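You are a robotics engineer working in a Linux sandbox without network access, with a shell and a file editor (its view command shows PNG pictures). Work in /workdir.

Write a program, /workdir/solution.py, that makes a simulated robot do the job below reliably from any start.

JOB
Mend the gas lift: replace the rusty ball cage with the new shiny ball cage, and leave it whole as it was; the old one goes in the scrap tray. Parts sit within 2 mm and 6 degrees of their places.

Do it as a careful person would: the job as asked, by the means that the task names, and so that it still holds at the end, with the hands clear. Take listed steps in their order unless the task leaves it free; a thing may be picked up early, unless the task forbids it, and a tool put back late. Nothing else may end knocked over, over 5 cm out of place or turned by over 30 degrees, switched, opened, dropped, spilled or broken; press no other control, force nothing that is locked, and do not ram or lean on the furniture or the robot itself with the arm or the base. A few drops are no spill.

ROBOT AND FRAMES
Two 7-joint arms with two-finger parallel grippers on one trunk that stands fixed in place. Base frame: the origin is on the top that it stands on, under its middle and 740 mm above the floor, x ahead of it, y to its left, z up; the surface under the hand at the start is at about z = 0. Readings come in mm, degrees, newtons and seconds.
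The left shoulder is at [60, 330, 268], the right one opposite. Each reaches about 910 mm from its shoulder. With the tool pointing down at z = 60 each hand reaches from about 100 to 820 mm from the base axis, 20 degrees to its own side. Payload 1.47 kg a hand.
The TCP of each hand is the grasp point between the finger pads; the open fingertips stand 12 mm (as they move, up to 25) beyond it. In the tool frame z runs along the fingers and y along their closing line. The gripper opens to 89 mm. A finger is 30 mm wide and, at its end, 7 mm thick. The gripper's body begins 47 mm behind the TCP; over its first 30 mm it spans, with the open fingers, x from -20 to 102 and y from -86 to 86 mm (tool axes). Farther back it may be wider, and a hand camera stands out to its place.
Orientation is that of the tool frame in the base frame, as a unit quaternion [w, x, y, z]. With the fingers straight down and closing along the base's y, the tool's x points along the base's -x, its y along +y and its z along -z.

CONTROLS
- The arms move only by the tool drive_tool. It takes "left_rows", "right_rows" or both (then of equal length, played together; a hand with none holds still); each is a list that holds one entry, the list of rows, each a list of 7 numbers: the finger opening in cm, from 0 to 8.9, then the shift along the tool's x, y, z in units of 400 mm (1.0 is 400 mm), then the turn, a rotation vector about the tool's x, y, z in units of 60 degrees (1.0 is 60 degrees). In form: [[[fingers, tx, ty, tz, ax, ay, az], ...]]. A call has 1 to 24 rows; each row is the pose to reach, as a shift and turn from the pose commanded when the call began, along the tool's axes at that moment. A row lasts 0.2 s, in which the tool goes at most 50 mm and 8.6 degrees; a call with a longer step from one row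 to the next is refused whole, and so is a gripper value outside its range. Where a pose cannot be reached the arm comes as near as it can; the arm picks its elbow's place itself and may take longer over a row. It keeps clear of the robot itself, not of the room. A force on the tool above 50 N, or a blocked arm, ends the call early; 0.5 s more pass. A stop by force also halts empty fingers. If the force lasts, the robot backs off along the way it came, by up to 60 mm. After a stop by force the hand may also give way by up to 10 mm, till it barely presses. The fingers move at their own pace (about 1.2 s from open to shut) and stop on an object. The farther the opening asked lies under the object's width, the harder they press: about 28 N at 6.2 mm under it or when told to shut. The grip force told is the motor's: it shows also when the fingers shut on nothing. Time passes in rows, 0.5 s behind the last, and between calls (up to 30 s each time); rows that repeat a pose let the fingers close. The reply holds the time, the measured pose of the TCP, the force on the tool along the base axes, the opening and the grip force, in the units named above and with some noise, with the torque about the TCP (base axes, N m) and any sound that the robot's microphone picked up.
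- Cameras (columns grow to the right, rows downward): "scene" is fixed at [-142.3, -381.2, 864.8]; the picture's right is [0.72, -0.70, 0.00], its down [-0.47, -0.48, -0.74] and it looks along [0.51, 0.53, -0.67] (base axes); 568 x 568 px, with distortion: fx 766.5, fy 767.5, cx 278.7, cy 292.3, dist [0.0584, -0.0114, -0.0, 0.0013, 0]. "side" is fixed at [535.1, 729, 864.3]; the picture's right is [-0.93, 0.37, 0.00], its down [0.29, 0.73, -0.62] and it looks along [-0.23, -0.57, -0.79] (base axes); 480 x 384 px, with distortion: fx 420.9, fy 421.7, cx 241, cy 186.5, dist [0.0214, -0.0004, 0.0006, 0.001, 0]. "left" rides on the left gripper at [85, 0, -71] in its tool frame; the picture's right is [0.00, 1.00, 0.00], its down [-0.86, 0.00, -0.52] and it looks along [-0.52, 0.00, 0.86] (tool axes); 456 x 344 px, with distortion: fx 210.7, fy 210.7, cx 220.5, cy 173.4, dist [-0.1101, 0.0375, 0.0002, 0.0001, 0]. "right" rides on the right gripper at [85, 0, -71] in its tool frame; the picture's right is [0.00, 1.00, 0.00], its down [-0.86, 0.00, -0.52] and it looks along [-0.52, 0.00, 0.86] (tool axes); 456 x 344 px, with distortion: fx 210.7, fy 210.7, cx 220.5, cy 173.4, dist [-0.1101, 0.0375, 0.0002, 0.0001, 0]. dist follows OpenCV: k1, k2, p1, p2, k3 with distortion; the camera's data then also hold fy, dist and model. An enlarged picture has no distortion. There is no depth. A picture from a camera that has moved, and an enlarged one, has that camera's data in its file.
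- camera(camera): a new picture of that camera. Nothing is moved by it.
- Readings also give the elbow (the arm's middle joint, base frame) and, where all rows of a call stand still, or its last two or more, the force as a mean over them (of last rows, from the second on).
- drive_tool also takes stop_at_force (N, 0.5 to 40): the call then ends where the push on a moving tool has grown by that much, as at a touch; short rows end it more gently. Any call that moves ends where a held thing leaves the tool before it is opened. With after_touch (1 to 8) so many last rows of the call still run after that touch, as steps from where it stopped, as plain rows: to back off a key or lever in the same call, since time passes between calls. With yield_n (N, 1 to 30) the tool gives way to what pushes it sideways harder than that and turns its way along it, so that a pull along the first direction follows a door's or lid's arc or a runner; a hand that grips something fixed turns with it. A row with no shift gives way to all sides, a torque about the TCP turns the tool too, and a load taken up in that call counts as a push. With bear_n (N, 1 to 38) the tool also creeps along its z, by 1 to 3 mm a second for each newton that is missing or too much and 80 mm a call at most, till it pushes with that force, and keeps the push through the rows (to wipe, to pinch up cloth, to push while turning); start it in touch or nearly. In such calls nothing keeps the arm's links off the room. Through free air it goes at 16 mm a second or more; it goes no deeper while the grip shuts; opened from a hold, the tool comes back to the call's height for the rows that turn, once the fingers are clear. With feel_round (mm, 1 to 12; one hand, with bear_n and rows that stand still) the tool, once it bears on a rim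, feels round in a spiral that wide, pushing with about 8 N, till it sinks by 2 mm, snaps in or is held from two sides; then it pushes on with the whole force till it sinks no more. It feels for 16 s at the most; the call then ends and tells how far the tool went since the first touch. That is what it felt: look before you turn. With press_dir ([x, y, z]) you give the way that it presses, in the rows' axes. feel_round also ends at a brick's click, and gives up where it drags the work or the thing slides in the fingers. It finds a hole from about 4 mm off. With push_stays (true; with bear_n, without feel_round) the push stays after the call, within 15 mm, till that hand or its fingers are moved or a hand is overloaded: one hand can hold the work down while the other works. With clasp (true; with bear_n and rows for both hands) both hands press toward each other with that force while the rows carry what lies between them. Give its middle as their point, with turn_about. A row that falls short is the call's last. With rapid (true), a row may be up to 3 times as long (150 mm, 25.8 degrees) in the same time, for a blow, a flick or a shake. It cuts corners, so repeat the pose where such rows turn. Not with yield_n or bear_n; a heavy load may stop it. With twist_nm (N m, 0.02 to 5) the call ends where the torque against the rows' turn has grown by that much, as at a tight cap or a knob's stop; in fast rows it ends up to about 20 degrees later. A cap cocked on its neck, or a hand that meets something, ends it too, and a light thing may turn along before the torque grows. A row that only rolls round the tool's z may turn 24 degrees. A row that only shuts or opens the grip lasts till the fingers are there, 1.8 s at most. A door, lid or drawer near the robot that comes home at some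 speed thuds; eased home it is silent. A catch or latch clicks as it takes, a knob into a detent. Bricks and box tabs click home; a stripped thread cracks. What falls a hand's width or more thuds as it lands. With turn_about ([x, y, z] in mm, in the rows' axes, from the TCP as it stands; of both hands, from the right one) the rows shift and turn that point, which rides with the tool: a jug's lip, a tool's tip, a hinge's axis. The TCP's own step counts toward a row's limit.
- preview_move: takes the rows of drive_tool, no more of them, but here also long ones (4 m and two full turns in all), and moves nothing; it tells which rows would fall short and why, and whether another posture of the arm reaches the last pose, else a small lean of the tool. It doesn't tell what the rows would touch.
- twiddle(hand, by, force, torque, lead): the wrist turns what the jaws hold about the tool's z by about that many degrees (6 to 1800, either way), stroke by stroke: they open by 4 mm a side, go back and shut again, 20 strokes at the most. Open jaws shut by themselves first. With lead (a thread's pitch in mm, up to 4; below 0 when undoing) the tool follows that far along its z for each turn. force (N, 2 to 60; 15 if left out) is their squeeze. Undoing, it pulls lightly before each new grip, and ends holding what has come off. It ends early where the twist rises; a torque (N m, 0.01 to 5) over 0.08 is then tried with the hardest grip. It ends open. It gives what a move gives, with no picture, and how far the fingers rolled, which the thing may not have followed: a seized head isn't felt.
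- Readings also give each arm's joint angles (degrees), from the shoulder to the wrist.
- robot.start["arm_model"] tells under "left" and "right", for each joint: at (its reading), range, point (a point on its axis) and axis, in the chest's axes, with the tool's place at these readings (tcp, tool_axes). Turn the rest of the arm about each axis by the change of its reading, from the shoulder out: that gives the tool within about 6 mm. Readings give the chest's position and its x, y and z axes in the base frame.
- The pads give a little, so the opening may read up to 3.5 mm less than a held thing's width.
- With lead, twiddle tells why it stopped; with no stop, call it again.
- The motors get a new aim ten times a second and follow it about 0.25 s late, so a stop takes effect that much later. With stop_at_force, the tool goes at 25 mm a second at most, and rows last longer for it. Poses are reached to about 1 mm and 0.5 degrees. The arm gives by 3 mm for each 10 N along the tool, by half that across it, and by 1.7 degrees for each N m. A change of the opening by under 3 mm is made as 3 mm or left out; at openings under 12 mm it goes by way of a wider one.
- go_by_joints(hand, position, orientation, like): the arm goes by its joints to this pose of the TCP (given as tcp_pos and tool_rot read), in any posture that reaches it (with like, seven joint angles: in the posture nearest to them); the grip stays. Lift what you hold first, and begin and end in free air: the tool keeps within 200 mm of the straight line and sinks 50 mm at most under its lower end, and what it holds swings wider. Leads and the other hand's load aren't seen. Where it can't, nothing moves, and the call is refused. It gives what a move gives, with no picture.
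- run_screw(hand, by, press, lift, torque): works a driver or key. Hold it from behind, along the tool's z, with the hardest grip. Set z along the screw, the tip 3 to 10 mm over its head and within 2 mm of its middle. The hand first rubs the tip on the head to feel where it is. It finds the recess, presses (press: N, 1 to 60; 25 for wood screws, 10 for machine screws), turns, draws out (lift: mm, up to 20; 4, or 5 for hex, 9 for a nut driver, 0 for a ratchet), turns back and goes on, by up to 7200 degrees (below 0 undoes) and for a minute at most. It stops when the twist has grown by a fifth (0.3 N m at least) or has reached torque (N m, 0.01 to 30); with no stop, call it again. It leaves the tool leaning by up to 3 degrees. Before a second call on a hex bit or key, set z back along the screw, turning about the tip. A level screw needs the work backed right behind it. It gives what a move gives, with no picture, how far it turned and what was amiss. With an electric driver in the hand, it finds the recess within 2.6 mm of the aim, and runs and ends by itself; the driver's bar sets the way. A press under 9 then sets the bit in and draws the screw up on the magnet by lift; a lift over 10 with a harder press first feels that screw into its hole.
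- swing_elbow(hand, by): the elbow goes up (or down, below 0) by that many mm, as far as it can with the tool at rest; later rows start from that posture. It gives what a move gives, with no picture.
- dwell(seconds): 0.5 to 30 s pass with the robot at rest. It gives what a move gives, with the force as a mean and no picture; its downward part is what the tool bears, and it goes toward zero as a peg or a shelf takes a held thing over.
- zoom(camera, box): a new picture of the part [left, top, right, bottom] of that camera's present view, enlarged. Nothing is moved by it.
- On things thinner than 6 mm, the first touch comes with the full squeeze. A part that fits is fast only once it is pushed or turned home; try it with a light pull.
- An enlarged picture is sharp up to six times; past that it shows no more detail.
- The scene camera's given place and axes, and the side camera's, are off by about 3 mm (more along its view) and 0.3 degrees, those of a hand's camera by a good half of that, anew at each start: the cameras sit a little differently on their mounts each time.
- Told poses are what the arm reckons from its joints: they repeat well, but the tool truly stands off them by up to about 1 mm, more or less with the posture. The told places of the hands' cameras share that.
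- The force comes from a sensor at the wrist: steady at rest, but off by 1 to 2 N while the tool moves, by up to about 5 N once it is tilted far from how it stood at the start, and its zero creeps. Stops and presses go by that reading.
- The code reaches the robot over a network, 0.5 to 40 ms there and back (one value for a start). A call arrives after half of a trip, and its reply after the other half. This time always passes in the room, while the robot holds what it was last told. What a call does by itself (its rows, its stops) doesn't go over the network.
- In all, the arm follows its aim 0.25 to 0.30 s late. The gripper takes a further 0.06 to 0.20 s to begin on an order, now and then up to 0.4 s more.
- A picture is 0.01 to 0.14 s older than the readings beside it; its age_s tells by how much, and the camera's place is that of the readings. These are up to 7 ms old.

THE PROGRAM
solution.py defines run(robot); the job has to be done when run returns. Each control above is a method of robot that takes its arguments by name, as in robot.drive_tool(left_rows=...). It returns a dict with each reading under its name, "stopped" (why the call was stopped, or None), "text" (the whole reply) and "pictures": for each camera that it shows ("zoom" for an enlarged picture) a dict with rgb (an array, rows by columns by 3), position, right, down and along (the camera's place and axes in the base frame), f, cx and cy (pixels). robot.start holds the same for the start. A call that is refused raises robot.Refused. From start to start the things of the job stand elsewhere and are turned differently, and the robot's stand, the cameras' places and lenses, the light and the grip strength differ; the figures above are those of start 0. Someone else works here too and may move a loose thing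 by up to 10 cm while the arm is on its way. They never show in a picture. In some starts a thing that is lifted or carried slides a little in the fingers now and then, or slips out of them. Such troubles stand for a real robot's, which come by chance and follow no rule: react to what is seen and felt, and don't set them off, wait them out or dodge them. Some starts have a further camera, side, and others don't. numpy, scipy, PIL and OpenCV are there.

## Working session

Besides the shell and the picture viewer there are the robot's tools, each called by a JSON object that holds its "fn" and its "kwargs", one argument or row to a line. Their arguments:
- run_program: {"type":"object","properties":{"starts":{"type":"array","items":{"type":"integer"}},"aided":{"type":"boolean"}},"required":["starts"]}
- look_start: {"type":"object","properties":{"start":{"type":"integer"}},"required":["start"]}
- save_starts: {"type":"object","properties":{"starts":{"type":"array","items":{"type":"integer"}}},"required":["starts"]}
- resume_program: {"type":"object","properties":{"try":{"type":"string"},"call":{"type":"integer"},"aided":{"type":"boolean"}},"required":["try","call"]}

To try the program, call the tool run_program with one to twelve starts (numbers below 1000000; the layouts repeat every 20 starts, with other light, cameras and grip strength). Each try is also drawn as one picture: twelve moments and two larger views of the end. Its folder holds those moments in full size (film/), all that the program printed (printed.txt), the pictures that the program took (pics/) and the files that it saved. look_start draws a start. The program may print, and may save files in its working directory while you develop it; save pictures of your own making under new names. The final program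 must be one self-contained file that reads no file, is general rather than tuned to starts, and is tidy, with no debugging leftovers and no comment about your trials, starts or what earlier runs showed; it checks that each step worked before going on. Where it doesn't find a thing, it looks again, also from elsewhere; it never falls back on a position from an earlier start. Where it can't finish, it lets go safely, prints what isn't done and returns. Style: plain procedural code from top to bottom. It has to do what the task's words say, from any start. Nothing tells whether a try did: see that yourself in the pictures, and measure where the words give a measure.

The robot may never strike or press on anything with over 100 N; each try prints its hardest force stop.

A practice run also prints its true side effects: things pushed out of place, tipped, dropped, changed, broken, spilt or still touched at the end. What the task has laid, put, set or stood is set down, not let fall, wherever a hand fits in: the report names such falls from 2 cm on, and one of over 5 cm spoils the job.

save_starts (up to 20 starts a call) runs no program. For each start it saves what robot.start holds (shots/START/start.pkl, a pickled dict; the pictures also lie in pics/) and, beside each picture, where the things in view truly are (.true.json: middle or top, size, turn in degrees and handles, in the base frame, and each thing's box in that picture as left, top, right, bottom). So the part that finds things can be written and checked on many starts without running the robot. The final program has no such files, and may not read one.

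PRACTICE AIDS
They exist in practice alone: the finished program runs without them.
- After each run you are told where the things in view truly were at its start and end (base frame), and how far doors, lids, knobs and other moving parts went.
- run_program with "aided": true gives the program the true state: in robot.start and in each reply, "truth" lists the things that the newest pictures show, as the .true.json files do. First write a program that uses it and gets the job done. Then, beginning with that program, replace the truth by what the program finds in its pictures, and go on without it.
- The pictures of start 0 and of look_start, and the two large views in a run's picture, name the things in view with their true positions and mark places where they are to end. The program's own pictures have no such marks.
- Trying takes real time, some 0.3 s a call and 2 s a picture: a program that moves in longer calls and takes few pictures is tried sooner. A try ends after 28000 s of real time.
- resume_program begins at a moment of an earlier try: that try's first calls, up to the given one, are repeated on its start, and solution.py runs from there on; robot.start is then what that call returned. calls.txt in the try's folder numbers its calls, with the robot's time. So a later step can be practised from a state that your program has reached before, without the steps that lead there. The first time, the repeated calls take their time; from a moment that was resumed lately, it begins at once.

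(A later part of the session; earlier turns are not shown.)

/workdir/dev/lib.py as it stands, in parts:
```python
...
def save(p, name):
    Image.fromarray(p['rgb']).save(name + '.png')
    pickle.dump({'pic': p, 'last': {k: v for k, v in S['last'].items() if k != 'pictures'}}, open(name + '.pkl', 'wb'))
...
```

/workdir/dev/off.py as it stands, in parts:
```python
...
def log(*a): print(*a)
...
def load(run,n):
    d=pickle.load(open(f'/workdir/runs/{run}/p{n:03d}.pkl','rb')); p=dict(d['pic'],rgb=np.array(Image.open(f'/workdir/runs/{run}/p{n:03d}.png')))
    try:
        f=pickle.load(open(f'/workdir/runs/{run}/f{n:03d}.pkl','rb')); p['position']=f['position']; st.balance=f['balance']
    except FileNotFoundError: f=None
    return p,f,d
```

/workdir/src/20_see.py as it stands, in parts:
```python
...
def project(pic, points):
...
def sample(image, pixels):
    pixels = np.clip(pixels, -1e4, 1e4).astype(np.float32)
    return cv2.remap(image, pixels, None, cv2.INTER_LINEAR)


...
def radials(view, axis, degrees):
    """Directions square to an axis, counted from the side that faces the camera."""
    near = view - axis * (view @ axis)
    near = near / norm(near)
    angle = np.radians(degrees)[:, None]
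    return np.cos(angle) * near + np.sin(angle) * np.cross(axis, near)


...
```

```bash
cd /workdir; cat src/20_see.py
```

```text
# ---------------------------------------------------------------- seeing

def project(pic, points):
    seen = (points - pic["position"]) @ np.array([pic["right"], pic["down"], pic["along"]]).T
    xy = seen[..., :2] / np.maximum(seen[..., 2:], 1)
    if "dist" in pic:
        r2 = (xy ** 2).sum(-1, keepdims=True)
        xy = xy * (1 + pic["dist"][0] * r2 + pic["dist"][1] * r2 ** 2)
    return xy * pic["f"] + [pic["cx"], pic["cy"]]


def sample(image, pixels):
    pixels = np.clip(pixels, -1e4, 1e4).astype(np.float32)
    return cv2.remap(image, pixels, None, cv2.INTER_LINEAR)


def look(point=None, width=0.0):
    """A picture of the hand camera: all of its view, or a patch so wide round a point."""
    tcp, rot = tool_pose()
    if point is None:
        pic = st.robot.camera(camera="right")["pictures"]["right"]
    else:
        view = dict(st.lens, position=tcp + rot @ st.lens["position"])
        view.update({axis: rot @ st.lens[axis] for axis in ("right", "down", "along")})
        size = np.array(view["rgb"].shape[1::-1])
        half = size / 2 * np.clip(width * view["f"] / norm(point - view["position"]) / size[1], 1 / 6, 1)
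        middle = np.clip(project(view, point), half, size - half)
        box = np.rint(np.r_[middle - half, middle + half]).astype(int).tolist()
        pic = st.robot.zoom(camera="right", box=box)["pictures"]["zoom"]
    return dict(pic, position=pic["position"] + rot @ st.bias)


def shows(pic, points, colour):
    """Which points of a 2-D array of points have a colour in a picture."""
    rgb = sample(pic["rgb"], project(pic, points)).astype(np.float32) / 255
    balanced = np.where(rgb > 0.96, 1, np.minimum(rgb * st.balance, 1))
    hsv = cv2.cvtColor(balanced.astype(np.float32), cv2.COLOR_RGB2HSV)
    hsv[..., 0] = (hsv[..., 0] + 60) % 360 - 60

    def inside(name):
        low, high = np.transpose(COLOURS[name])
        return ((hsv >= low) & (hsv <= high)).all(-1) & rgb.any(-1)

    if colour == "pale":
        return inside("pale") & ~inside("green") | inside("glare") & (hsv[..., 2] > 0.95)
    return inside("brass") | inside("glare") if colour == "brass" else inside(colour)


def changes(pic, before, points):
    """How much each point has changed, from 0 to 1, since an earlier picture from the same place."""
    now, then = (sample(one["rgb"], project(one, points)).astype(np.float32) for one in (pic, before))
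    seen = ndimage.binary_erosion(now.any(-1) & then.any(-1), iterations=3)
    now *= np.median((then[seen] + 1) / (now[seen] + 1), axis=0)
    near = np.ones((5, 5), np.uint8)
    beyond = np.maximum(now - cv2.dilate(then, near), cv2.erode(then, near) - now).max(-1)
    return np.clip((beyond - 5) / 20, 0, 1) * seen


def level(z):
    return np.dstack([GRID, np.full(GRID.shape[:2], float(z))])


def ring_share(mask, inner, outer):
    """For every cell, the share of a mask in a ring around it."""
    span = np.arange(-np.ceil(outer / CELL), np.ceil(outer / CELL) + 1) * CELL
    distance = np.hypot(span[:, None], span)
    ring = ((distance >= inner) & (distance <= outer)).astype(np.float32)
    return cv2.filter2D(mask.astype(np.float32), -1, ring / ring.sum(), borderType=cv2.BORDER_CONSTANT)


def peaks(score, least, z, apart=25):
    """The places where a score over the table peaks, best first."""
    found, score = [], score.copy()
    while score.max() > least and len(found) < 6:
        xy = GRID[np.unravel_index(score.argmax(), score.shape)]
        found.append(np.r_[xy, z])
        score[norm(GRID - xy, axis=-1) < apart] = 0
    return found


def radials(view, axis, degrees):
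    """Directions square to an axis, counted from the side that faces the camera."""
    near = view - axis * (view @ axis)
    near = near / norm(near)
    angle = np.radians(degrees)[:, None]
    return np.cos(angle) * near + np.sin(angle) * np.cross(axis, near)


def outline(part, view, axis):
    """Points on the edges that a part shows, with the direction of the edge at each."""
    points, tangents = [], []
    for radius, below, arc in part.edges:
        end_shows = view @ axis > 0 if below <= part.height / 2 else view @ axis < -part.height
        if not end_shows:
            arc = 65 * (radius > part.radius - 1)
        out = radials(view, axis, np.linspace(-arc, arc, arc // 3, endpoint=False))
        points.append(radius * out - below * axis)
        tangents.append(np.cross(axis, out))
    aside = norm(np.cross(view, axis))
    if part.height > 10 and aside > 2 * part.radius:
        flank = np.degrees(np.arccos(part.radius / aside))
        for out in radials(view, axis, np.array([-flank, flank])):
            points.append(part.radius * out - np.outer(np.linspace(0.2, 0.9, 15), part.height * axis))
            tangents.append(np.tile(axis, (15, 1)))
    return np.vstack(points), np.vstack(tangents)


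def gradients(pic, blur):
    root = np.sqrt(pic["rgb"].astype(np.float32) + 10)
    gx, gy = (blur * ndimage.gaussian_filter(root, (blur, blur, 0), order) for order in ((0, 1, 0), (1, 0, 0)))
    return np.dstack([(gx * gx).sum(2), (gx * gy).sum(2), (gy * gy).sum(2)])


def contrast(pic, field, part, places, axis):
    """The contrast across and along each outline point, for a part at each of the places."""
    middle = places.mean(0)
    points, tangents = outline(part, pic["position"] - middle, axis)
    u, v = (project(pic, middle + points + 0.1 * tangents) - project(pic, middle + points)).T
    xx, xy, yy = np.moveaxis(sample(field, project(pic, places[:, None] + points)), -1, 0)
    across = np.maximum(xx * v * v - 2 * xy * u * v + yy * u * u, 0) / (u * u + v * v + 1e-12)
    return np.sqrt(across), np.sqrt(np.maximum(xx + yy - across, 0))


def span_of(part, axis):
    """How much of a part's length has to be looked at: none while it stands upright."""
    return part.height * (axis[2] < 0.9)


def fit(pic, part, guess, reach, axes=(UP,), rises=(0,), tilts=(), pivot=0.5, level_known=False):
    """Lay a part's outline on the edges in a picture and tell how well it matches.

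    The part is sought up to reach beside the guess, turned to each of the axes about a
    pivot (a share of its height below its top) and brought nearer the camera by each of
    the rises. Then its place is refined, and its turn about the directions in tilts.
    """
    view = pic["position"] - guess
    pixel = norm(view) / pic["f"]
    stride = max(0.4, 2 * pixel, reach / 20)
    span = np.arange(-reach, reach + stride / 2, stride)
    beside = np.array([(x, y, 0) for x in span for y in span])
    field = gradients(pic, max(2, 0.7 * stride / pixel))
    best = -1
    for trial in axes:
        for rise in rises:
            places = guess + beside + view * rise / view[2] + (trial - axes[0]) * part.height * pivot
            scores = np.sqrt(contrast(pic, field, part, places, trial)[0]).mean(1)
            if scores.max() > best:
                best, start, start_axis = scores.max(), places[scores.argmax()], trial

    def pose(p):
        spin = sum((angle * about for angle, about in zip(p[3:], tilts)), np.zeros(3))
        axis = Rotation.from_rotvec(spin / max(part.radius / 2, part.height / 2)).apply(start_axis)
        return start + (p[0], p[1], 0) + (0 if level_known else 3 * p[2] * view / norm(view)), axis

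    def misfit(p):
        place, axis = pose(p)
        return -np.sqrt(contrast(pic, field, part, place[None], axis)[0]).mean()

    p = np.zeros(3 + len(tilts))
    for blur in (max(2, 0.5 * stride / pixel), 1.2):
        field = gradients(pic, blur)
        simplex = np.vstack([p, p + 0.3 * np.eye(len(p))])
        p = optimize.minimize(misfit, p, method="Nelder-Mead", bounds=[(-6, 6)] * len(p),
                              options=dict(initial_simplex=simplex, xatol=0.02, fatol=1e-4, maxfev=300)).x
    place, axis = pose(p)
    across, along = contrast(pic, field, part, place[None], axis)
    grain = np.sqrt(np.median(field[..., 0] + field[..., 2]))
    sharp = np.sum((across > 2 * along) & (across > 2 * grain)) / max(np.count_nonzero(across), 0.6 * across.size)
    face = np.linspace(*part.face, 3)[:, None, None] * radials(view, axis, np.arange(0, 360, 6))
    coloured = shows(pic, face + place - axis * span_of(part, axis) / 4, part.colour).mean()
    note(pic, part, guess, place, axis, sharp, coloured)  # DEV
    edge_on = part.height < 10 and view @ axis < 0.4 * norm(view)
    return SimpleNamespace(place=place, axis=axis, sharp=sharp * (not edge_on),
                           good=sharp > 0.58 and coloured > 0.35 and not edge_on)


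def right_way_round(pic, part, found):
    """Turn a fit end for end if need be: the cap's open end is dark within, the tube's has a white bush."""
    middle = found.place - found.axis * part.height / 2
    view = pic["position"] - middle
    toward = found.axis * np.sign(view @ found.axis)
    end, ring = middle + toward * part.height / 2, radials(view, toward, np.arange(0, 360, 10))
    rings = [end + 2 * ring, end + 7.5 * ring] if part is CAP else [middle - 30 * toward + 12 * ring, end + 18 * ring]
    dark, bright = np.median(sample(pic["rgb"], project(pic, np.array(rings))).sum(-1), axis=1)
    log('   mouth', part.name, dark, bright, round(dark / (bright + 1), 2), 'seen', round(view @ toward / norm(view), 2))  # DEV
    found.axis = -toward if dark < (0.8 if part is CAP else 0.6) * bright else toward
    found.place = middle + found.axis * part.height / 2


def recognise(pic, part, ground, reach, rises):
    """Fit a part, resting near a point, in the postures that it can have; the best match."""
    level_ways = radials(np.eye(3)[0], UP, np.arange(0, 360, 6 if part is TUBE else 15))
    postures = [([UP], part.height / 2, [])]
    if part.height < 10:
        view = (pic["position"] - ground) / norm(pic["position"] - ground)
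        leaning = [way * np.sin(lean) + UP * np.cos(lean) for lean in (0.45, 0.9, 1.35) for way in level_ways[::2]]
        postures.append(([axis for axis in leaning if axis @ view > 0.5], part.radius / 2, np.eye(3)[:2]))
    else:
        postures += [(level_ways, part.radius, [UP])] + [([-UP], part.height / 2, [])] * (part is CAP)
    fits = []
    for axes, z, tilts in postures:
        fits.append(fit(pic, part, ground + z * UP + axes[0] * part.height / 2, reach, axes, rises, tilts))
        if on_rod(ground) or (fits[-1].good and fits[-1].sharp > 0.85):
            break
    found = max(fits, key=lambda one: one.sharp + one.good + 0.05 * (one is fits[0]))
    if not on_rod(ground) and (part is CAP or part is TUBE and span_of(part, found.axis)):
        right_way_round(pic, part, found)
    return found


# ---------------------------------------------------------------- the lie of the table

def survey(point):
    """A picture straight down on the table from above a point; None if that is out of reach."""
    rot = down(min(0, bearing(point) - 25), 25)
    st.opening = 0 if st.held else 89
    if not reachable(point, rot):
        return None
    fly(point, rot)
    pic = look()
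    return dict(pic, rgb=pic["rgb"][:GRIPPER_ROW])


def surveys():
    """The first pictures of the table, each with a new one from the same place."""
    for point, before in st.views:
        pic = survey(point)
        if pic:
            yield pic, before


def white_balance(pic):
    """Gains that give the table its own colour in this light."""
    pixels = pic["rgb"][:190, 100:380].reshape(-1, 3) + 1.0
    greenness = pixels[:, 1] / pixels[:, [0, 2]].max(1)
    table = np.median(pixels[greenness > np.percentile(greenness, 50)], axis=0)
    log('   balance', table)  # DEV
    return np.array([0.92, 1, 0.86]) * table[1] / table


def find_tray(pic):
    """The tray's middle and the turn of its long side, if the picture shows all of it."""
    labels, count = ndimage.label(ndimage.binary_opening(shows(pic, level(22), "orange"), iterations=2))
    if count:
        cells = GRID[labels == 1 + np.bincount(labels[labels > 0] - 1).argmax()]
        middle, size, angle = cv2.minAreaRect(cells.astype(np.float32))
        log('   tray', np.round(middle), np.round(size), round(angle))  # DEV
        if np.allclose(sorted(size), (110, 140), atol=18):
            return SimpleNamespace(middle=np.array(middle), yaw=angle + 90 * (size[0] < size[1]))
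    return None


def tray_margin(points):
    """How far inside the tray's outer edge the points lie."""
    local = (points[..., :2] - st.tray.middle) @ turn("z", st.tray.yaw)[:2, :2]
    return np.min((70, 55) - np.abs(local), axis=-1)


def find_lift(pic):
    """The top of the tube, known by the red cap on the white washer on the black tube."""
    top = LIFT_HEIGHT + HEAD.seat
    score = (ring_share(shows(pic, level(top + 15), "red"), 0, 8)
             * ring_share(shows(pic, level(top), "pale"), 11, 16)
             * ring_share(~shows(pic, level(top), "pale"), 19, 24))
    log('   lift score', score.max())  # DEV
    for guess in peaks(score, 0.08, top)[:3]:
        found = fit(look(guess, 90), HEAD, guess, 12, level_known=True)
        if found.good:
            return found.place - HEAD.seat * UP
    return None


def find_spare(pic):
    """Where the new cage should be: over the middle of its small wooden block."""
    wood = ndimage.binary_closing(shows(pic, level(12), "wood"), iterations=6)
    score = ring_share(wood, 0, 27) - 3 * ring_share(wood, 42, 52)
    log('   block score', score.max(), peaks(score, 0.5, SPARE_HEIGHT))  # DEV
    return next(iter(peaks(score, 0.5, SPARE_HEIGHT)), None)


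def map_leaflet(bare):
    """The heights of the leaflet: behind the lift it rises from a straight foot, 420 long."""
    span = np.arange(-250, 251, CELL)
    around = np.stack(np.meshgrid(span, span, indexing="ij"), axis=-1)
    behind = (GRID[..., 0] > st.lift[0] + 50) & (np.abs(GRID[..., 1] - st.lift[1]) < 250)
    best, height = 0.5, np.zeros(bare.shape)
    for yaw in range(-30, 31, 2):
        back, left = np.moveaxis(around @ turn("z", yaw)[:2, :2], -1, 0)
        under = (np.abs(back - 20) < 20) & (np.abs(left) < 210)
        before = (np.abs(back + 10) < 10) & (np.abs(left) < 210)
        beside = (np.abs(back - 20) < 20) & (np.abs(left + 225) < 15)
        kernel = before / before.sum() / 2 + beside / beside.sum() / 2 - under / under.sum()
        score = cv2.filter2D(bare.astype(float), -1, kernel, borderType=cv2.BORDER_REPLICATE) * behind
        if score.max() > best:
            best, foot = score.max(), GRID[np.unravel_index(score.argmax(), score.shape)]
            back, left = np.moveaxis((GRID - foot) @ turn("z", yaw)[:2, :2], -1, 0)
            height = np.clip(2.1 * (back + 6), 0, 275) * (np.abs(left) < 220)
    log('   leaflet', best)  # DEV
    return height


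def map_table(views):
    """The heights of what stays put: bare table, low things, the leaflet, the lift, the wall."""
    bare = np.any([shows(pic, level(0), "green") for pic in views], axis=0)
    bare = ndimage.binary_closing(ndimage.binary_opening(bare), iterations=2) | (tray_margin(GRID) > -12)
    height = np.maximum(np.where(bare, 0.0, 34.0), map_leaflet(bare))
    if SHINY.place is not None:
        from_block = norm(GRID - SHINY.place[:2], axis=-1)
        height[~bare & (from_block < 48)] = 14
        height[from_block < 8] = 38
    from_lift = norm(GRID - st.lift[:2], axis=-1)
    height[from_lift < 42] = 46
    height[from_lift < 28] = LIFT_HEIGHT + CAP.seat
    height[GRID[..., 0] > st.far] = 1000
    return height


def explore():
    """Find the lift, the new cage and the tray, and map the table."""
    st.views, st.lift, st.tray, SHINY.place = [], None, None, None
    for x, y in ((300, -100), (300, 130), (390, 40), (450, -130), (480, -320), (330, -380)):
        point = np.array([min(x, st.far - 200), y, 370.0])
        pic = survey(point)
        if not pic:
            continue
        if not st.views:
            st.balance = white_balance(pic)
        st.views.append((point, pic))
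        table_rows = shows(pic, level(0), "green").sum(1) * CELL > 100
        st.far = max(st.far, GRID[table_rows, 0, 0].max(initial=0))
        st.lift = find_lift(pic) if st.lift is None else st.lift
        SHINY.place = find_spare(pic) if SHINY.place is None else SHINY.place
        st.tray = st.tray or find_tray(pic)
    if st.lift is None or not st.tray:
        raise Again("the lift or the scrap tray was not found")
    st.fixed = map_table([pic for _, pic in st.views])
    log('   far', st.far); dump('map', st.fixed)  # DEV


def seat(part):
    return st.lift + part.seat * UP


def on_rod(place):
    return norm(place[:2] - st.lift[:2]) < 8


def working_yaw():
    """The hand's yaw for all work on the rod: it must get there with room to spare."""
    if norm(st.lift[:2] - SHOULDER * (1, -1)) < 230:
        go_by_joints("left", LEFT_REST, down(60), [58, -38, -50, 99, -29, 106, -114])
    ends = [st.lift + (-8, 12, -10), st.lift + (-8, 12, 175)]
    for yaw in yaws_near(-7.5):
        if -179 < yaw < bearing(st.lift) - 15 and all(reachable(end, down(yaw)) for end in ends):
            return yaw
    raise Failed("the lift is out of reach")


def measure_lift():
    """Get the lift's axis from close by, and its height by a touch on the tube's top.

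    The touch also tells how far the hand camera is off along the tool.
    """
    st.yaw = working_yaw()
    set_fingers(40)
    fly(seat(HEAD) + 65 * UP, down(st.yaw))
    found = fit(look(seat(HEAD), 70), HEAD, seat(HEAD), 8)
    if not found.good:
        raise Again("the top of the lift does not look as it should")
    head = found.place
    move(head + 35 * UP)
    if not lower(head[2] - HEAD.seat + fingertip(40) - 9, soft=16):
        raise Again("the fingers did not meet the top of the tube")
    st.lift = np.r_[head[:2], tool_pose()[0][2] - fingertip(40)]
    st.bias[2] = head[2] - seat(HEAD)[2]
    st.table = st.lift[2] - LIFT_HEIGHT
    log('   CAL', st.lift, st.bias)  # DEV
    move_z(st.aim[2] + 40)
    for part in (CAP, TUBE, RACE, RUSTY, LOWER_RACE):
        part.place = seat(part)
```

```bash
cd /workdir; sed -n 1,330p src/30_job.py
```

```text
# ---------------------------------------------------------------- finding parts

def yaws_near(yaw):
    return sorted(np.arange(yaw % 15 - 180, 180, 15), key=lambda trial: abs((trial - yaw + 180) % 360 - 180))


def grip_opening(part, axis):
    return 2 * part.radius + (16 if span_of(part, axis) else 6 if part is WASHER else 10)


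def grip_point(part, place):
    """Where the TCP goes to take an upright part from above."""
    depth = st.cage_depth if part in (RUSTY, SHINY) and on_rod(place) else part.depth
    return place + (fingertip(2 * part.radius) - depth) * UP


def leaning_grips(part, place, axis):
    """Slanted poses round a tall part; for a fallen one, those first that let the hand stand it up."""
    heading = np.degrees(np.arctan2(axis[1], axis[0]))
    if abs(axis[2]) > 0.9:
        turns = [down(yaw, pitch) for pitch in (-30, 55, 0) for yaw in yaws_near(-90)]
    else:
        turns = [down(heading, 50), down(heading + 180, -30), down(heading), down(heading + 180)]
    poses = []
    for rot in turns:
        point = place - axis * min(part.height / 2, 28) - 8 * rot[:, 2]
        lowest = (point + hand_points(2 * part.radius) @ rot.T)[:, 2].min()
        poses.append((point + max(0, body_points(part, place, axis)[:, 2].min() + 1 - lowest) * UP, rot))
    return poses


def room_for(part, place, axis):
    """The map without a part, and with what it lies on no higher than its underside."""
    height = heights(without=part)
    body = body_points(part, place, axis)
    middle, bottom = body.mean(0), body[:, 2].min()
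    if height[cell_of(middle)] > bottom + 4:
        under = (norm(GRID - middle[:2], axis=-1) < 45) & (height == height[cell_of(middle)])
        height[under] = bottom
    return height


def grip_pose(part, place, axis, yaw):
    """The pose, near a yaw, in which the hand fits round a part; None if there is none."""
    if on_rod(place):
        return grip_point(part, place), down(st.yaw)
    poses = [(grip_point(part, place) + aside * down(trial)[:, 0], down(trial))
             for aside in (0, 5, -5) for trial in yaws_near(yaw) if axis[2] > 0.9]
    if part.height > 10:
        poses += leaning_grips(part, place, axis)
    return best_pose(poses, grip_opening(part, axis), room_for(part, place, axis))


def hover(part, place, axis, reach):
    """Look at a place from close by, with the hand turned as it would be to grip there."""
    span = span_of(part, axis)
    middle = place - axis * span / 2
    if not st.held:
        st.opening = grip_opening(part, axis)
    grip = grip_pose(part, place, axis, st.yaw)
    facing = np.degrees(np.arctan2(-axis[1], -axis[0])) if span else st.yaw
    turns = [down(yaw_of(grip[1]))] if grip else [down(yaw) for yaw in yaws_near(facing)]
    point = middle + (45 + 3 * reach + 0.7 * span + 12 * bool(st.held)) * UP
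    height, points = ndimage.maximum_filter(heights(), 3), carried_points()
    poses = [(point + span / 2 * rot[:, 0], rot) for rot in turns]
    poses = [(at + max(0, overlaps(height, at + points @ rot.T).max() + 8) * UP, rot) for at, rot in poses]

    def drawback(pose):
        sight = np.linspace(pose[0] + pose[1] @ st.lens["position"], middle, 40)[:-8]
        return overlaps(ndimage.maximum_filter(height, 9), sight).max() > 0, pose[0][2]

    pose = poses[0] if grip else best_pose(sorted(poses, key=drawback), st.opening, height)
    if pose is None:
        return None
    fly(*pose)
    return look(middle, 2 * part.radius + span + 3 * reach + 10)


def inspect(part, place, axis=UP, reach=5):
    """Measure a part that should be near a place; None if it is not there."""
    for _ in range(3):
        pic = hover(part, place, axis, reach)
        if pic is None:
            return None
        ground = np.r_[(place - axis * part.height / 2)[:2], body_points(part, place, axis)[:, 2].min()]
        found = recognise(pic, part, ground, reach, (0,) if reach <= 5 else (-12, -6, 0, 6, 12))
        if not found.good:
            return None
        if reach <= 5 and norm(found.place - place) < 4:
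            break
        place, axis, reach = found.place, found.axis, 5
    return found


def sightings(pic, before, part):
    """What looks like the part in a picture from above, the best match first."""
    size = max(part.radius, part.height / 2)
    plane = level(min(part.height / 2, part.radius))
    new = changes(pic, before, plane)
    score = ring_share(new, 0, size) - ring_share(new, size + 6, size + 14)
    score *= 1 + ring_share(shows(pic, plane, part.colour), 0, size)
    look_alikes = [other.place[:2] for other in PARTS if other.place is not None and other.height < 10]
    for other in look_alikes:
        score[norm(GRID - other, axis=-1) < 10] = 0
    fits = []
    for ground in peaks(score * (st.fixed < 120), 0.15, st.table, 15 + size):
        zoomed = look(ground + plane[0, 0, 2] * UP, 2.5 * size + 50)
        found = recognise(zoomed, part, ground, 10 + size / 4, (0, 15, 30))
        taken = any(norm(other - found.place[:2]) < 10 for other in look_alikes)
        if not taken and (found.good or (part.height < 10 and found.sharp > 0.75)):
            fits.append(found)
            if found.good and found.sharp > 0.85:
                break
    return sorted(fits, key=lambda found: -found.sharp - found.good)


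def search(part):
    """Look the whole table over for a part."""
    for pic, before in surveys():
        for guess in sightings(pic, before, part):
            found = inspect(part, guess.place, guess.axis, 15)
            if found:
                return found
    st.robot.camera(camera='scene')  # DEV
    raise Failed(f"the {part.name} was not found within reach")


def locate(part):
    """Find a part: where it was left, else near there, else anywhere on the table."""
    place, part.place, found = part.place, None, None
    try:
        if place is not None:
            found = inspect(part, place, part.axis) or inspect(part, place, part.axis, 15)
        found = found or search(part)
        place, part.axis = found.place, found.axis
    finally:
        part.place = place


def lies_at(part, place):
    """See whether a part is upright at a place."""
    found = inspect(part, place)
    log('   PUT', part.name, place, found and found.place)  # DEV
    part.place, part.axis = (found.place, found.axis) if found else (place, UP)
    return bool(found) and found.axis[2] > 0.9 and abs(found.place[2] - place[2]) < 2.5


# ---------------------------------------------------------------- holding parts

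def held_place():
    tcp, rot = tool_pose()
    return tcp + rot @ st.hang


def standing_pitch():
    """The hand's pitch at which the held part would be upright."""
    return np.degrees(np.arctan2(st.hang_axis[0], -st.hang_axis[2]))


def check_hold():
    """Measure how the part sits in the fingers; False if it is not made out."""
    part, (tcp, rot) = st.held, tool_pose()
    guess, axis = held_place(), rot @ st.hang_axis
    pic = look(guess - axis * part.height / 4, 2 * part.radius + 25 + 0.7 * part.height)
    found = fit(pic, part, guess, 5, [axis], (-5, 0, 5), [rot[:, 1]])
    if found.sharp < 0.7 or norm(found.place - guess) > 4:
        leaning = [Rotation.from_rotvec(rot[:, 1] * tilt, degrees=True).apply(axis)
                   for tilt in sorted(range(-42, 43, 7), key=abs)]
        fits = [fit(pic, part, guess + sunk * rot[:, 2], 12, leaning, (0,), [rot[:, 1]], pivot=0.25)
                for sunk in np.arange(-6, part.depth + 1, 6)]
        fits = [one for one in fits if abs((one.place - tcp) @ rot[:, 1]) < 3]
        found = max([found] + fits, key=lambda one: one.sharp + one.good)
    if found.good:
        log('   hang', part.name, st.hang, '->', rot.T @ (found.place - tcp), 'axis', rot.T @ found.axis)  # DEV
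        st.hang, st.hang_axis = rot.T @ (found.place - tcp), rot.T @ found.axis
        if not st.bias[1]:
            st.bias[1], st.hang[1] = -st.hang[1], 0
            st.lift = st.lift + st.bias[1] * rot[:, 1]
    return found.good


def let_go():
    """Open the fingers and draw the hand straight up."""
    part, width = st.held, st.reading["right_finger_gap"]
    if part:
        part.fell, place = not holds(part), held_place()
        if part.fell:
            place[2] = heights()[cell_of(place)] + part.height
        part.place = seat(part) if on_rod(place) else place
        part.axis, part.spin = UP, part.spin + yaw_of(st.rot)
    st.held = None
    set_fingers(min(width + 10, 89))
    move_z(st.aim[2] + 40, step=20)


def drag_clear(part):
    """Draw a part out of a tight place with the tips of the shut fingers."""
    body, height = body_points(part, part.place, part.axis), room_for(part, part.place, part.axis)
    top = np.r_[body.mean(0)[:2], body[:, 2].max()]
    away = top[:2] - GRID
    distance = norm(away, axis=-1)
    crowd = np.clip(height - body[:, 2].min() - 3, 0, 100) * (distance < 130) / (distance + 15) ** 4
    way = np.r_[np.tensordot(crowd, away, 2) + 1e-6 * ((350, -50) - top[:2]), 0]
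    way /= norm(way)
    poses = [(top + shift * way - down(yaw, pitch) @ (-15 * np.sign(pitch), 0, fingertip(0)), down(yaw, pitch))
             for pitch in (0, 25, -25, 45) for shift in (0, 7) for yaw in yaws_near(st.yaw)]
    pose = best_pose(poses, 0, height)
    if pose is None:
        raise Failed(f"the hand cannot get at the {part.name}")
    point, rot = pose
    st.opening = 0
    fly(point + 35 * UP, rot)
    if lower(point[2] - 8, soft=12) and st.aim[2] < point[2] + part.radius / 2:
        move_z(st.aim[2] - 1.2)
        move(st.aim + 30 * way, step=5, stop_at_force=14)
        part.place = part.place + (st.aim - point) * (1, 1, 0)
    move_z(st.aim[2] + 30)


def grip(part):
    """Shut the fingers on the part under the hand."""
    pose = grip_pose(part, part.place, part.axis, yaw_of(st.rot))
    if pose is None:
        drag_clear(part)
        raise Again(f"the {part.name} lay in a tight place")
    point, rot = pose
    depth = part.place[2] + fingertip(2 * part.radius) - point[2] if part.axis[2] > 0.9 else 2 * part.radius
    set_fingers(grip_opening(part, part.axis))
    fly(point + (depth + 6 if on_rod(point) else max(depth + 6, 32)) * UP, rot)
    if not lower(point[2]):
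        trim(point, (1, 1, 0.45))
    elif tool_pose()[0][2] > point[2] + (depth - 1 if part.height < 10 else 5):
        move_z(st.aim[2] + 30)
        if not on_rod(point):
            drag_clear(part)
        raise Again(f"the fingers met something above the {part.name}")
    elif part.height < 4:
        move_z(st.aim[2] - 1)
    set_fingers(0)
    if not holds(part):
        if part in (RUSTY, SHINY) and on_rod(point):
            st.cage_depth += 0.7 if st.reading["right_finger_gap"] < 2 * part.radius else -0.7
        raise Again(f"the fingers missed the {part.name}")
    tcp, rot = tool_pose()
    st.held, st.hang, st.hang_axis = part, rot.T @ (part.place - tcp), rot.T @ part.axis
    part.place = None
    part.spin -= yaw_of(rot)


def take(part):
    """Grip a part and lift it clear, alone."""
    grip(part)
    start, from_rod = st.aim[2], on_rod(st.aim)
    stuck = move_z(start + 24, step=5, stop_at_force=35 if part is CAP else 15)
    below = RUSTY if part is RACE else LOWER_RACE
    if not stuck and from_rod and part in (RACE, RUSTY) and below.place is not None and on_rod(below.place):
        stuck = fit(look(below.place, 45), below, below.place, 2).sharp < 0.5
    if stuck:
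        move_z(start + 1, step=5)
        let_go()
        raise Again(f"the {part.name} did not come free")
    if from_rod:
        move_z(st.aim[2] + max(0, st.lift[2] + ROD_TIP + 25 + part.height - held_place()[2]), step=15)
    check_hold()


# ---------------------------------------------------------------- putting parts

def resting_point(ground, rot):
    """Where the TCP is when the held part, or a finger beside it, meets a surface at a point."""
    middle = rot @ (st.hang - st.hang_axis * st.held.height / 2)
    return ground - np.r_[middle[:2], (carried_points() @ rot.T)[:, 2].min()]


def release_pitch(part):
    """The hand's pitch in which the part will stand when let go, or at least lie flat."""
    stand = standing_pitch()
    lowest, slack = (-45, 10) if part is TUBE else (-32, 22)
    if abs(stand) < 3:
        return 0.0
    if not lowest - slack < stand < 55 + slack:
        stand -= 90 * np.sign(stand)
    return np.clip(stand, lowest, 55)


def set_down(part, ground):
    """Put the held part on the surface at a point, by touch; where its top should be then."""
    place, pitch = ground + part.height * UP, release_pitch(part)
    yaw = -90 if abs(pitch) > 15 or abs(standing_pitch()) > 15 else -part.spin if part is TUBE else st.yaw
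    poses = [(resting_point(ground, down(trial, pitch)), down(trial, pitch)) for trial in yaws_near(yaw)]
    pose = best_pose(poses, grip_opening(part, UP), room_for(part, place, UP))
    if pose is None:
        raise Again(f"the hand does not fit where the {part.name} is to go")
    fly(pose[0] + 30 * UP, pose[1])
    check_hold()
    rot = down(yaw_of(pose[1]), release_pitch(part))
    point = resting_point(ground, rot)
    move(point + 12 * UP, rot, stop_at_force=8)
    if not lower(point[2] - 20, soft=25):
        raise Again(f"the {part.name} found nothing to stand on")
    let_go()
    return place


def parking_spot(part):
    """Bare table near the lift where a part is in nobody's way; spots tried before come late."""
    height = heights()
    room = ndimage.distance_transform_edt(height == 0) * CELL
    good = room > part.radius + 22 + span_of(part, -st.hang_axis) / 2
    good &= (GRID[..., 0] > 150) & (GRID[..., 1] < 230)
    good &= (norm(GRID - SHOULDER, axis=-1) > 290) & (norm(GRID - SHOULDER * (1, -1), axis=-1) > 220)
    spots = GRID[::5, ::5][good[::5, ::5]]
    cost = norm(spots - st.lift[:2], axis=1)
    for other in [st.lift, st.tray.middle] + [p.place for p in PARTS if p.place is not None]:
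        cost += 5000 * np.maximum(0, 1 - norm((spots - other[:2]) / ((150, 115) if part is TUBE else 90), axis=1))
    for tried in st.spots:
        cost += 100 * (norm(spots - tried, axis=1) < 30)
    poses = [(grip_point(part, np.r_[spot, part.height]), down(st.yaw)) for spot in spots[np.argsort(cost)]]
    pose = best_pose(poses, 2 * part.radius + 10, ndimage.maximum_filter(height, 9))
    if pose is None:
        raise Failed(f"there is no room for the {part.name}")
    st.spots.append(pose[0][:2])
    return np.r_[pose[0][:2], st.table]


def park(part):
    """Set the held part aside; a thin one is easier to take up again from the top of the cap."""
    if part.height < 4 and CAP.place is not None and not on_rod(CAP.place) and lies_at(CAP, CAP.place):
```

```bash
cd /workdir; sed -n 331,700p src/30_job.py; cat dev/t5.py; cat dev/x5.py; cat dev/build.sh
```

```text
        return set_down(part, CAP.place)
    return set_down(part, parking_spot(part))


def tray_spot():
    """A point on the tray's floor where the hand has room, and the hand's turn there."""
    for aside in ((0, 0), (0, 15), (0, -15), (30, 0), (-30, 0)):
        spot = np.r_[st.tray.middle, st.table + 4] + turn("z", st.tray.yaw)[:, :2] @ aside
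        pose = grip_pose(RUSTY, spot + RUSTY.height * UP, UP, st.yaw)
        if pose:
            return spot, pose[1]
    raise Failed("the hand does not get into the scrap tray")


def follow_tray():
    """See where the tray is now: from above where it was, else from the first viewpoints."""
    for _ in range(4):
        spot, rot = tray_spot()
        fly(spot + 150 * UP, rot)
        tray = find_tray(look()) or next(filter(None, (find_tray(pic) for pic, _ in surveys())), None)
        if not tray:
            raise Failed("the scrap tray is gone")
        moved, st.tray = norm(tray.middle - st.tray.middle), tray
        if moved < 15:
            break


def scrap(part):
    """Lay the held part in the tray."""
    follow_tray()
    return set_down(part, tray_spot()[0])


def washer_offset():
    """How far the washer lies off the middle of the held tube; inf if it is not seen lying flat."""
    top = held_place() + WASHER.seat * UP
    washer = fit(look(top, 75), WASHER, top, 12, level_known=True)
    log('   washer off', washer.place - top, 'spin', TUBE.spin + st.yaw)  # DEV
    return norm(washer.place - top) if washer.good else np.inf


def start_tube(goal):
    """Slide the tube on until the rod shows in the washer; a washer that is in its way is set aside."""
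    if abs((TUBE.spin + st.yaw + 180) % 360 - 180) > 5:
        raise Again("the tube is turned")
    above, offset = st.aim[2], washer_offset()
    if offset == np.inf or offset < 1.4 and (not slide_on(TUBE, goal + 14) or washer_offset() < 2):
        return
    move_z(above + 20, step=5)
    TUBE.place = park(TUBE)
    WASHER.place = TUBE.place + WASHER.seat * UP
    attempt(bring, WASHER, park)
    raise Again("the washer had shifted on the tube")


def slide_on(part, goal):
    """Go down the rod with the held part; True if it gets to its seat or the fingers rest below it."""
    ledge = seat(TUBE if part is WASHER else LOWER_RACE)[2]
    rest = goal if part is TUBE else max(goal, ledge + fingertip(2 * part.radius))
    for stall in range(5):
        if not lower(goal - 2, force=6, soft=8) or st.aim[2] < rest + 2:
            return True
        if stall == 2:
            if st.aim[2] > goal + 38:
                break
            drive([np.zeros(6)] * 3, bear_n=8, feel_round=3)
    return False


def push_home():
    """Press the cap until it snaps on."""
    for _ in range(10):
        if "snap" in st.heard or st.reading["right_contact_force"][2] > 28:
            break
        move_z(st.aim[2] - 2, step=1)
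    move_z(tool_pose()[0][2], step=3)
    if "snap" not in st.heard:
        raise Again("the cap did not snap on")


def thread(part):
    """Bring the held part down over the rod to its seat."""
    rot, st.heard = down(st.yaw), ""
    entry = st.lift + (ROD_TIP + part.height) * UP
    for _ in range(3):
        fly(entry + 22 * UP - rot @ st.hang, rot)
        if not check_hold() or abs(standing_pitch()) > 3:
            raise Again(f"the {part.name} sits askew in the fingers")
        point, goal = entry + 3 * UP - rot @ st.hang, (seat(part) - rot @ st.hang)[2]
        move(point, rot)
        trim(point, (0.7, 0.7, 2))
        if part is TUBE:
            start_tube(goal)
        if slide_on(part, goal):
            if part is CAP:
                push_home()
            let_go()
            return seat(part)
    raise Again(f"the {part.name} does not go on the rod")


# ---------------------------------------------------------------- the job

def attempt(step, *args):
    """Make a step, and make it anew, with an empty hand, when something goes amiss."""
    for _ in range(14):
        try:
            if st.held:
                part = st.held
                lies_at(part, park(part))
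            return step(*args)
        except Again as trouble:
            print(f"Once more: {trouble}.")
            log('AGAIN', trouble)  # DEV
            if not (st.held and holds(st.held)):
                let_go()
    raise Failed("it went amiss too often")


def prepare():
    """Learn the lie of the table, and make sure of the new cage before anything comes off."""
    go_by_joints("left", LEFT_REST, down(60), [-15, -15, -5, 100, 0, 95, -140])
    go_by_joints("right", [300, -100, 370], down(0, 25), [35, -15, 0, 105, 0, 110, -145])
    explore()
    measure_lift()
    locate(SHINY)


def bring(part, put):
    """Take a part from wherever it is, put it, and see that it is there."""
    locate(part)
    take(part)
    if abs(standing_pitch()) > 15:
        raise Again(f"the {part.name} has to be stood up first")
    if not lies_at(part, put(part)):
        raise Again(f"the {part.name} is not where it was put")


def mount(part):
    """See that a part is in its seat, and bring it there if it is not."""
    expected = not part.fell and (part.place is None or on_rod(part.place))
    if not (expected and lies_at(part, seat(part))):
        bring(part, thread)


def finish():
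    """See that the rusty cage is still in the tray, and take the hand away."""
    follow_tray()
    locate(RUSTY)
    if tray_margin(RUSTY.place) < RUSTY.radius:
        bring(RUSTY, scrap)
    survey(st.views[0][0])


def give_up():
    """Leave nothing in the hand, and let nothing fall."""
    try:
        if st.held:
            park(st.held)
    except (Failed, Again, st.robot.Refused):
        st.held = None
        lower(fingertip(0), force=5)
    let_go()


STEPS = [
    ("finding the parts", prepare),
    ("taking off the cap", bring, CAP, park),
    ("taking off the tube", bring, TUBE, park),
    ("taking off the upper race", bring, RACE, park),
    ("scrapping the rusty cage", bring, RUSTY, scrap),
    *((f"seating the {part.name}", mount, part) for part in (LOWER_RACE, SHINY, RACE, TUBE, WASHER, CAP)),
    ("the last look", finish),
]


def run(robot):
    st.robot, st.reading = robot, robot.start
    st.aim, st.rot = tool_pose()
    lens = robot.start["pictures"]["right"]
    st.lens = dict(lens, position=st.rot.T @ (lens["position"] - st.aim))
    st.lens.update({axis: st.rot.T @ lens[axis] for axis in ("right", "down", "along")})
    st.opening, st.held, st.heard, st.spots, st.cage_depth = 89.0, None, "", [], 3.8
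    st.bias, st.balance = np.zeros(3), np.ones(3)
    st.lift, st.tray, st.far, st.fixed = None, None, 500.0, np.full(GRID.shape[:2], 270.0)
    for part in PARTS:
        part.place, part.axis, part.spin, part.fell = None, UP, 0.0, False
    for n, (_, step, *args) in enumerate(STEPS):
        try:
            attempt(step, *args)
        except (Failed, robot.Refused) as trouble:
            print(f"Stopped: {trouble}. Not done: {', '.join(words for words, *_ in STEPS[n:])}.")
            log('FAILED', trouble)  # DEV
            give_up()
            return
    print("Done.")
exec(open('/workdir/dev/off.py').read())
import time,re
def truth(d,name):
    for t in d['truth'] or []:
        if t['name']==name: return t['centre'],t['yaw'],t['tilt']
# mouth test on saved close views of a lying tube
for run in ['036_start124','036_start122']+[r.split('/')[-1] for r in glob.glob('/workdir/runs/031_*')]:
    for line in open(f'/workdir/runs/{run}/log.txt'):
        m=re.match(r'\s+FIT p(\d+) tube guess=.*got=\[(.*?)\] axis=\[(.*?)\] sharp=([\d.]+) col',line)
        if m and float(m[4])>0.7:
            ax=np.array(m[3].split(),float); pl=np.array(m[2].split(),float)
            if abs(ax[2])>0.05 or pl[2]>35: continue
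            p,f,d=load(run,int(m[1]))
            fo=SimpleNamespace(place=pl,axis=ax/norm(ax))
            print(run,m[1],end=' '); right_way_round(p,TUBE,fo)

# experiment: topple the tube on the table, then recover it and find the washer
def _topple():
    rng = np.random.default_rng(int(st.robot.start['pictures']['right']['rgb'].sum()))
    locate(TUBE); take(TUBE)
    room = ndimage.distance_transform_edt(heights() == 0) * CELL
    good = (room > 60) & (GRID[..., 0] > 200) & (GRID[..., 0] < st.far - 220) & (GRID[..., 1] < 150) & (norm(GRID - SHOULDER, axis=-1) > 280) & (norm(GRID - st.lift[:2], axis=-1) < 260)
    spots = GRID[good]
    for _ in range(60):
        g = np.r_[spots[rng.integers(len(spots))], st.table]
        rot = down(rng.uniform(-170, 10), rng.choice([-28, 30]))
        pose = best_pose([(resting_point(g, rot) + 6 * UP, rot)], 60, heights())
        if pose: break
    fly(*pose)
    log('INJECT drop tube', pose[0])
    part, st.held = st.held, None
    set_fingers(70)
    st.held = part
    raise Again('toppled')
_done = []
def _once():
    if not _done:
        _done.append(1); _topple()
STEPS[2:] = [("topple", _once), ("tube", bring, TUBE, park), ("washer", bring, WASHER, park)]
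#!/bin/bash
cd /workdir
if [ "$1" = final ]; then cat src/*.py | grep -v '# DEV' > solution.py
else cat src/*.py $1 dev/hooks.py > solution.py; fi
python -m py_compile solution.py && wc -l solution.py
```

```bash
cd /workdir; cat dev/off.py | head -40; cat dev/hooks.py | head -70; cat dev/sheet2.py; dev/build.sh; python dev/t5.py 2>&1 | head -70
```

```text
import sys, pickle, glob, numpy as np
from PIL import Image
src=''.join(open(f).read() for f in sorted(glob.glob('/workdir/src/*.py')))
exec(src)
np.set_printoptions(precision=2, suppress=True, linewidth=200)
def log(*a): print(*a)
LAST={}
def note(pic, part, guess, place, axis, sharp, coloured): LAST.update(place=place,axis=axis,sharp=sharp,coloured=coloured)
def dump(*a): pass
def load(run,n):
    d=pickle.load(open(f'/workdir/runs/{run}/p{n:03d}.pkl','rb')); p=dict(d['pic'],rgb=np.array(Image.open(f'/workdir/runs/{run}/p{n:03d}.png')))
    try:
        f=pickle.load(open(f'/workdir/runs/{run}/f{n:03d}.pkl','rb')); p['position']=f['position']; st.balance=f['balance']
    except FileNotFoundError: f=None
    return p,f,d

# ---------------------------------------------------------------- dev hooks
import pickle as _pk, traceback as _tb, time as _time
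from PIL import Image as _Im
np.set_printoptions(precision=2, suppress=True, linewidth=220)
_LOG = open('log.txt', 'w')
_N = [0]
def log(*a):
    print(*a, file=_LOG, flush=True)
def _stack():
    return '>'.join(f.name for f in _tb.extract_stack() if f.filename.endswith('solution.py') and not f.name.startswith('_') and f.name not in ('run', 'call', 'move', 'look', '<module>', '<lambda>', '<listcomp>'))
class _Proxy:
    def __init__(s, r): s._r = r; s.start = r.start; s.Refused = r.Refused; s.last = r.start; s.n = 0
    def __getattr__(s, name):
        fn = getattr(s._r, name)
        def call(**kw):
            try: r = fn(**kw)
            except s._r.Refused as e:
                log('REFUSED', name, str(e)[:300]); raise
            s.n += 1
            if 'right_tcp_pos' in r: s.last = r
            if name in ('camera', 'zoom'):
                _N[0] += 1
                p = r['pictures']['zoom' if name == 'zoom' else kw['camera']]
                nm = f'p{_N[0]:03d}'
                _Im.fromarray(p['rgb']).save(nm + '.png')
                _pk.dump({'pic': {k: v for k, v in p.items() if k != 'rgb'}, 'truth': r.get('truth'), 'bias': getattr(st, 'bias', None), 'last': {k: v for k, v in s.last.items() if k not in ('pictures', 'arm_model')}}, open(nm + '.pkl', 'wb'))
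                log(f'#{s.n}   pic {nm} {_stack()}')
            elif name == 'preview_move':
                if 'every row is in reach' not in r['text']: log(f'#{s.n}   preview', r['text'][:200].replace('\n', ' '))
            else:
                h = kw.get('hand') or ('left' if 'left_rows' in kw else 'right')
                w, x, y, z = r[h + '_tool_rot']
                e = Rotation.from_matrix(Rotation.from_quat([x, y, z, w]).as_matrix() @ np.diag([-1., 1, -1])).as_euler('ZYX', degrees=True)
                extra = ' | '.join(l[:160] for l in r['text'].split('\n') if l.strip() and not l.startswith(('left', 'right', 'chest', 'clock', 'head', 'stopped in')))
                log(f"#{s.n} [{r['clock']:.1f}] {_stack()} {h[0]} p={r[h+'_tcp_pos']} ypr={e.round(1)} F={r[h+'_contact_force']} g={r[h+'_finger_gap']}/{r[h+'_gripper_force']} J={np.round(r[h+'_joint angles']).astype(int)}" + (f" STOP {r['stopped'][:90]}" if r['stopped'] else '') + (' >> ' + extra if extra else ''))
            return r
        return call
_run = run
def run(robot):
    try: _run(_Proxy(robot))
    except Exception:
        log(_tb.format_exc()); print(_tb.format_exc()[-600:])
_M = [0]
def note(pic, part, guess, place, axis, sharp, coloured):
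    log(f'   FIT p{_N[0]:03d} {part.name} guess={guess} got={place} axis={axis} sharp={sharp:.2f} col={coloured:.2f}')
    im = np.ascontiguousarray(pic['rgb']).copy()
    pts = project(pic, place + outline(part, pic['position'] - place, axis)[0])
    for u, v in pts[::2]: cv2.circle(im, (int(round(u)), int(round(v))), 1, (0, 255, 255), -1)
    cv2.putText(im, f'{part.name} {sharp:.2f} {coloured:.2f}', (4, im.shape[0] - 6), 0, .5, (255, 255, 0), 1)
    _M[0] += 1
    _Im.fromarray(im).save(f'f{_N[0]:03d}.png')
    _pk.dump(dict(part=part.name, guess=guess, place=place, axis=axis, position=pic['position'], balance=st.balance), open(f'f{_N[0]:03d}.pkl', 'wb'))
def dump(name, a):
    _Im.fromarray(np.clip(np.sqrt(a / 270) * 255, 0, 255).astype(np.uint8)).save(name + '.png')
import sys
from PIL import Image, ImageDraw
cols=int(sys.argv[1]); names=sys.argv[2:]
ims=[Image.open(n).convert('RGB') for n in names]
ims=[i if i.width<=470 else i.resize((int(i.width*347/i.height),347)) for i in ims]
w=max(i.width for i in ims); h=max(i.height for i in ims)
rows=(len(ims)+cols-1)//cols
W=Image.new('RGB',(w*cols,h*rows))
for i,(im,n) in enumerate(zip(ims,names)):
    W.paste(im,((i%cols)*w,(i//cols)*h)); ImageDraw.Draw(W).text(((i%cols)*w+3,(i//cols)*h+3),n.replace('runs/','')[:-4],fill=(255,255,0))
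W.save('/workdir/pics/a.png')
1234 solution.py
036_start124 044    mouth tube 194.5 172.0 1.12 seen 0.11
036_start124 045    mouth tube 206.5 230.5 0.89 seen 0.36
036_start124 046    mouth tube 169.0 182.0 0.92 seen 0.4
036_start124 048    mouth tube 174.5 517.5 0.34 seen 0.48
036_start124 049    mouth tube 194.5 205.0 0.94 seen 0.4
036_start124 051    mouth tube 197.0 462.0 0.43 seen 0.46
036_start124 052    mouth tube 180.5 464.5 0.39 seen 0.55
036_start124 055    mouth tube 214.0 174.0 1.22 seen 0.11
036_start124 056    mouth tube 152.5 495.5 0.31 seen 0.51
036_start124 057    mouth tube 162.0 518.0 0.31 seen 0.56
036_start124 058    mouth tube 150.0 464.0 0.32 seen 0.56
036_start124 059    mouth tube 145.0 436.0 0.33 seen 0.56
036_start124 063    mouth tube 213.5 177.5 1.2 seen 0.11
036_start124 064    mouth tube 189.5 216.0 0.87 seen 0.36
036_start124 065    mouth tube 210.5 220.0 0.95 seen 0.39
036_start124 067    mouth tube 169.5 452.0 0.37 seen 0.47
036_start124 069    mouth tube 193.0 210.5 0.91 seen 0.39
036_start124 071    mouth tube 138.5 413.0 0.33 seen 0.55
036_start124 072    mouth tube 163.5 490.5 0.33 seen 0.56
036_start122 019    mouth tube 138.5 262.0 0.53 seen 0.13
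036_start122 020    mouth tube 123.0 151.5 0.81 seen 0.52
036_start122 021    mouth tube 130.0 144.5 0.89 seen 0.57
036_start122 024    mouth tube 127.0 0.0 127.0 seen 0.05
036_start122 025    mouth tube 141.0 152.5 0.92 seen 0.56
036_start122 026    mouth tube 142.5 152.0 0.93 seen 0.56
036_start122 037    mouth tube 136.0 496.0 0.27 seen 0.52
036_start122 038    mouth tube 120.0 444.5 0.27 seen 0.56
031_start76 049    mouth tube 155.0 141.5 1.09 seen 0.06
031_start76 050    mouth tube 160.5 232.0 0.69 seen 0.24
031_start76 051    mouth tube 191.5 232.0 0.82 seen 0.27
031_start76 052    mouth tube 190.5 201.5 0.94 seen 0.26
031_start76 053    mouth tube 202.0 229.0 0.88 seen 0.22
031_start76 061    mouth tube 172.5 160.0 1.07 seen 0.08
031_start76 065    mouth tube 174.0 365.5 0.47 seen 0.24
031_start76 067    mouth tube 207.0 304.0 0.68 seen 0.24
031_start76 070    mouth tube 185.0 315.5 0.58 seen 0.51
031_start76 071    mouth tube 188.0 220.5 0.85 seen 0.23
031_start76 073    mouth tube 320.0 322.0 0.99 seen 0.69
031_start76 074    mouth tube 217.0 318.0 0.68 seen 0.26
031_start76 078    mouth tube 191.5 393.5 0.49 seen 0.75
031_start76 079    mouth tube 192.0 276.0 0.69 seen 0.25
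031_start65 017    mouth tube 219.5 308.5 0.71 seen 0.52
031_start72 021    mouth tube 156.5 269.0 0.58 seen 0.34
031_start72 022    mouth tube 137.5 239.5 0.57 seen 0.36
031_start72 025    mouth tube 151.0 0.0 151.0 seen 0.05
031_start72 026    mouth tube 159.5 319.0 0.5 seen 0.37
031_start72 027    mouth tube 147.5 298.5 0.49 seen 0.37
```

```bash
cd /workdir; cat > dev/t7.py <<'EOF'
exec(open('/workdir/dev/off.py').read())
import re
tiles=[]
for run in [r.split('/')[-1] for r in sorted(glob.glob('/workdir/runs/036_*')+glob.glob('/workdir/runs/031_*')+glob.glob('/workdir/runs/03[2-5]_*'))]:
    for line in open(f'/workdir/runs/{run}/log.txt'):
        m=re.match(r'\s+FIT p(\d+) tube guess=.*got=\[(.*?)\] axis=\[(.*?)\] sharp=([\d.]+) col=([\d.]+)',line)
        if m and float(m[4])>0.58 and float(m[5])>.35:
            ax=np.array(m[3].split(),float); pl=np.array(m[2].split(),float)
            if abs(ax[2])>0.05 or pl[2]>45: continue
            p,f,d=load(run,int(m[1]))
            ax/=norm(ax); mid=pl-ax*62.5; view=p['position']-mid
            tw=ax*np.sign(view@ax); end=mid+tw*62.5
            v2=p['position']-end; seen=v2@tw/norm(v2)
            if seen<0.02: continue
            a,b=radials(view,tw,np.array([0.,90.]))
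            s=np.linspace(-32,32,96)
            pts=end+s[::-1,None,None]*a+s[None,:,None]*b
            t=sample(p['rgb'],project(p,pts)).copy()
            cv2.putText(t,f'{run[4:].replace("start","")} {int(m[1])}',(1,9),0,.32,(255,255,0),1)
            cv2.putText(t,f'{seen:.2f}',(1,93),0,.32,(255,255,0),1)
            tiles.append(t)
print(len(tiles))
C=12
while len(tiles)%C: tiles.append(np.zeros_like(tiles[0]))
im=np.vstack([np.hstack(tiles[i:i+C]) for i in range(0,len(tiles),C)])
Image.fromarray(im).save('/workdir/pics/a.png')
EOF
python dev/t7.py
```

```text
35
```

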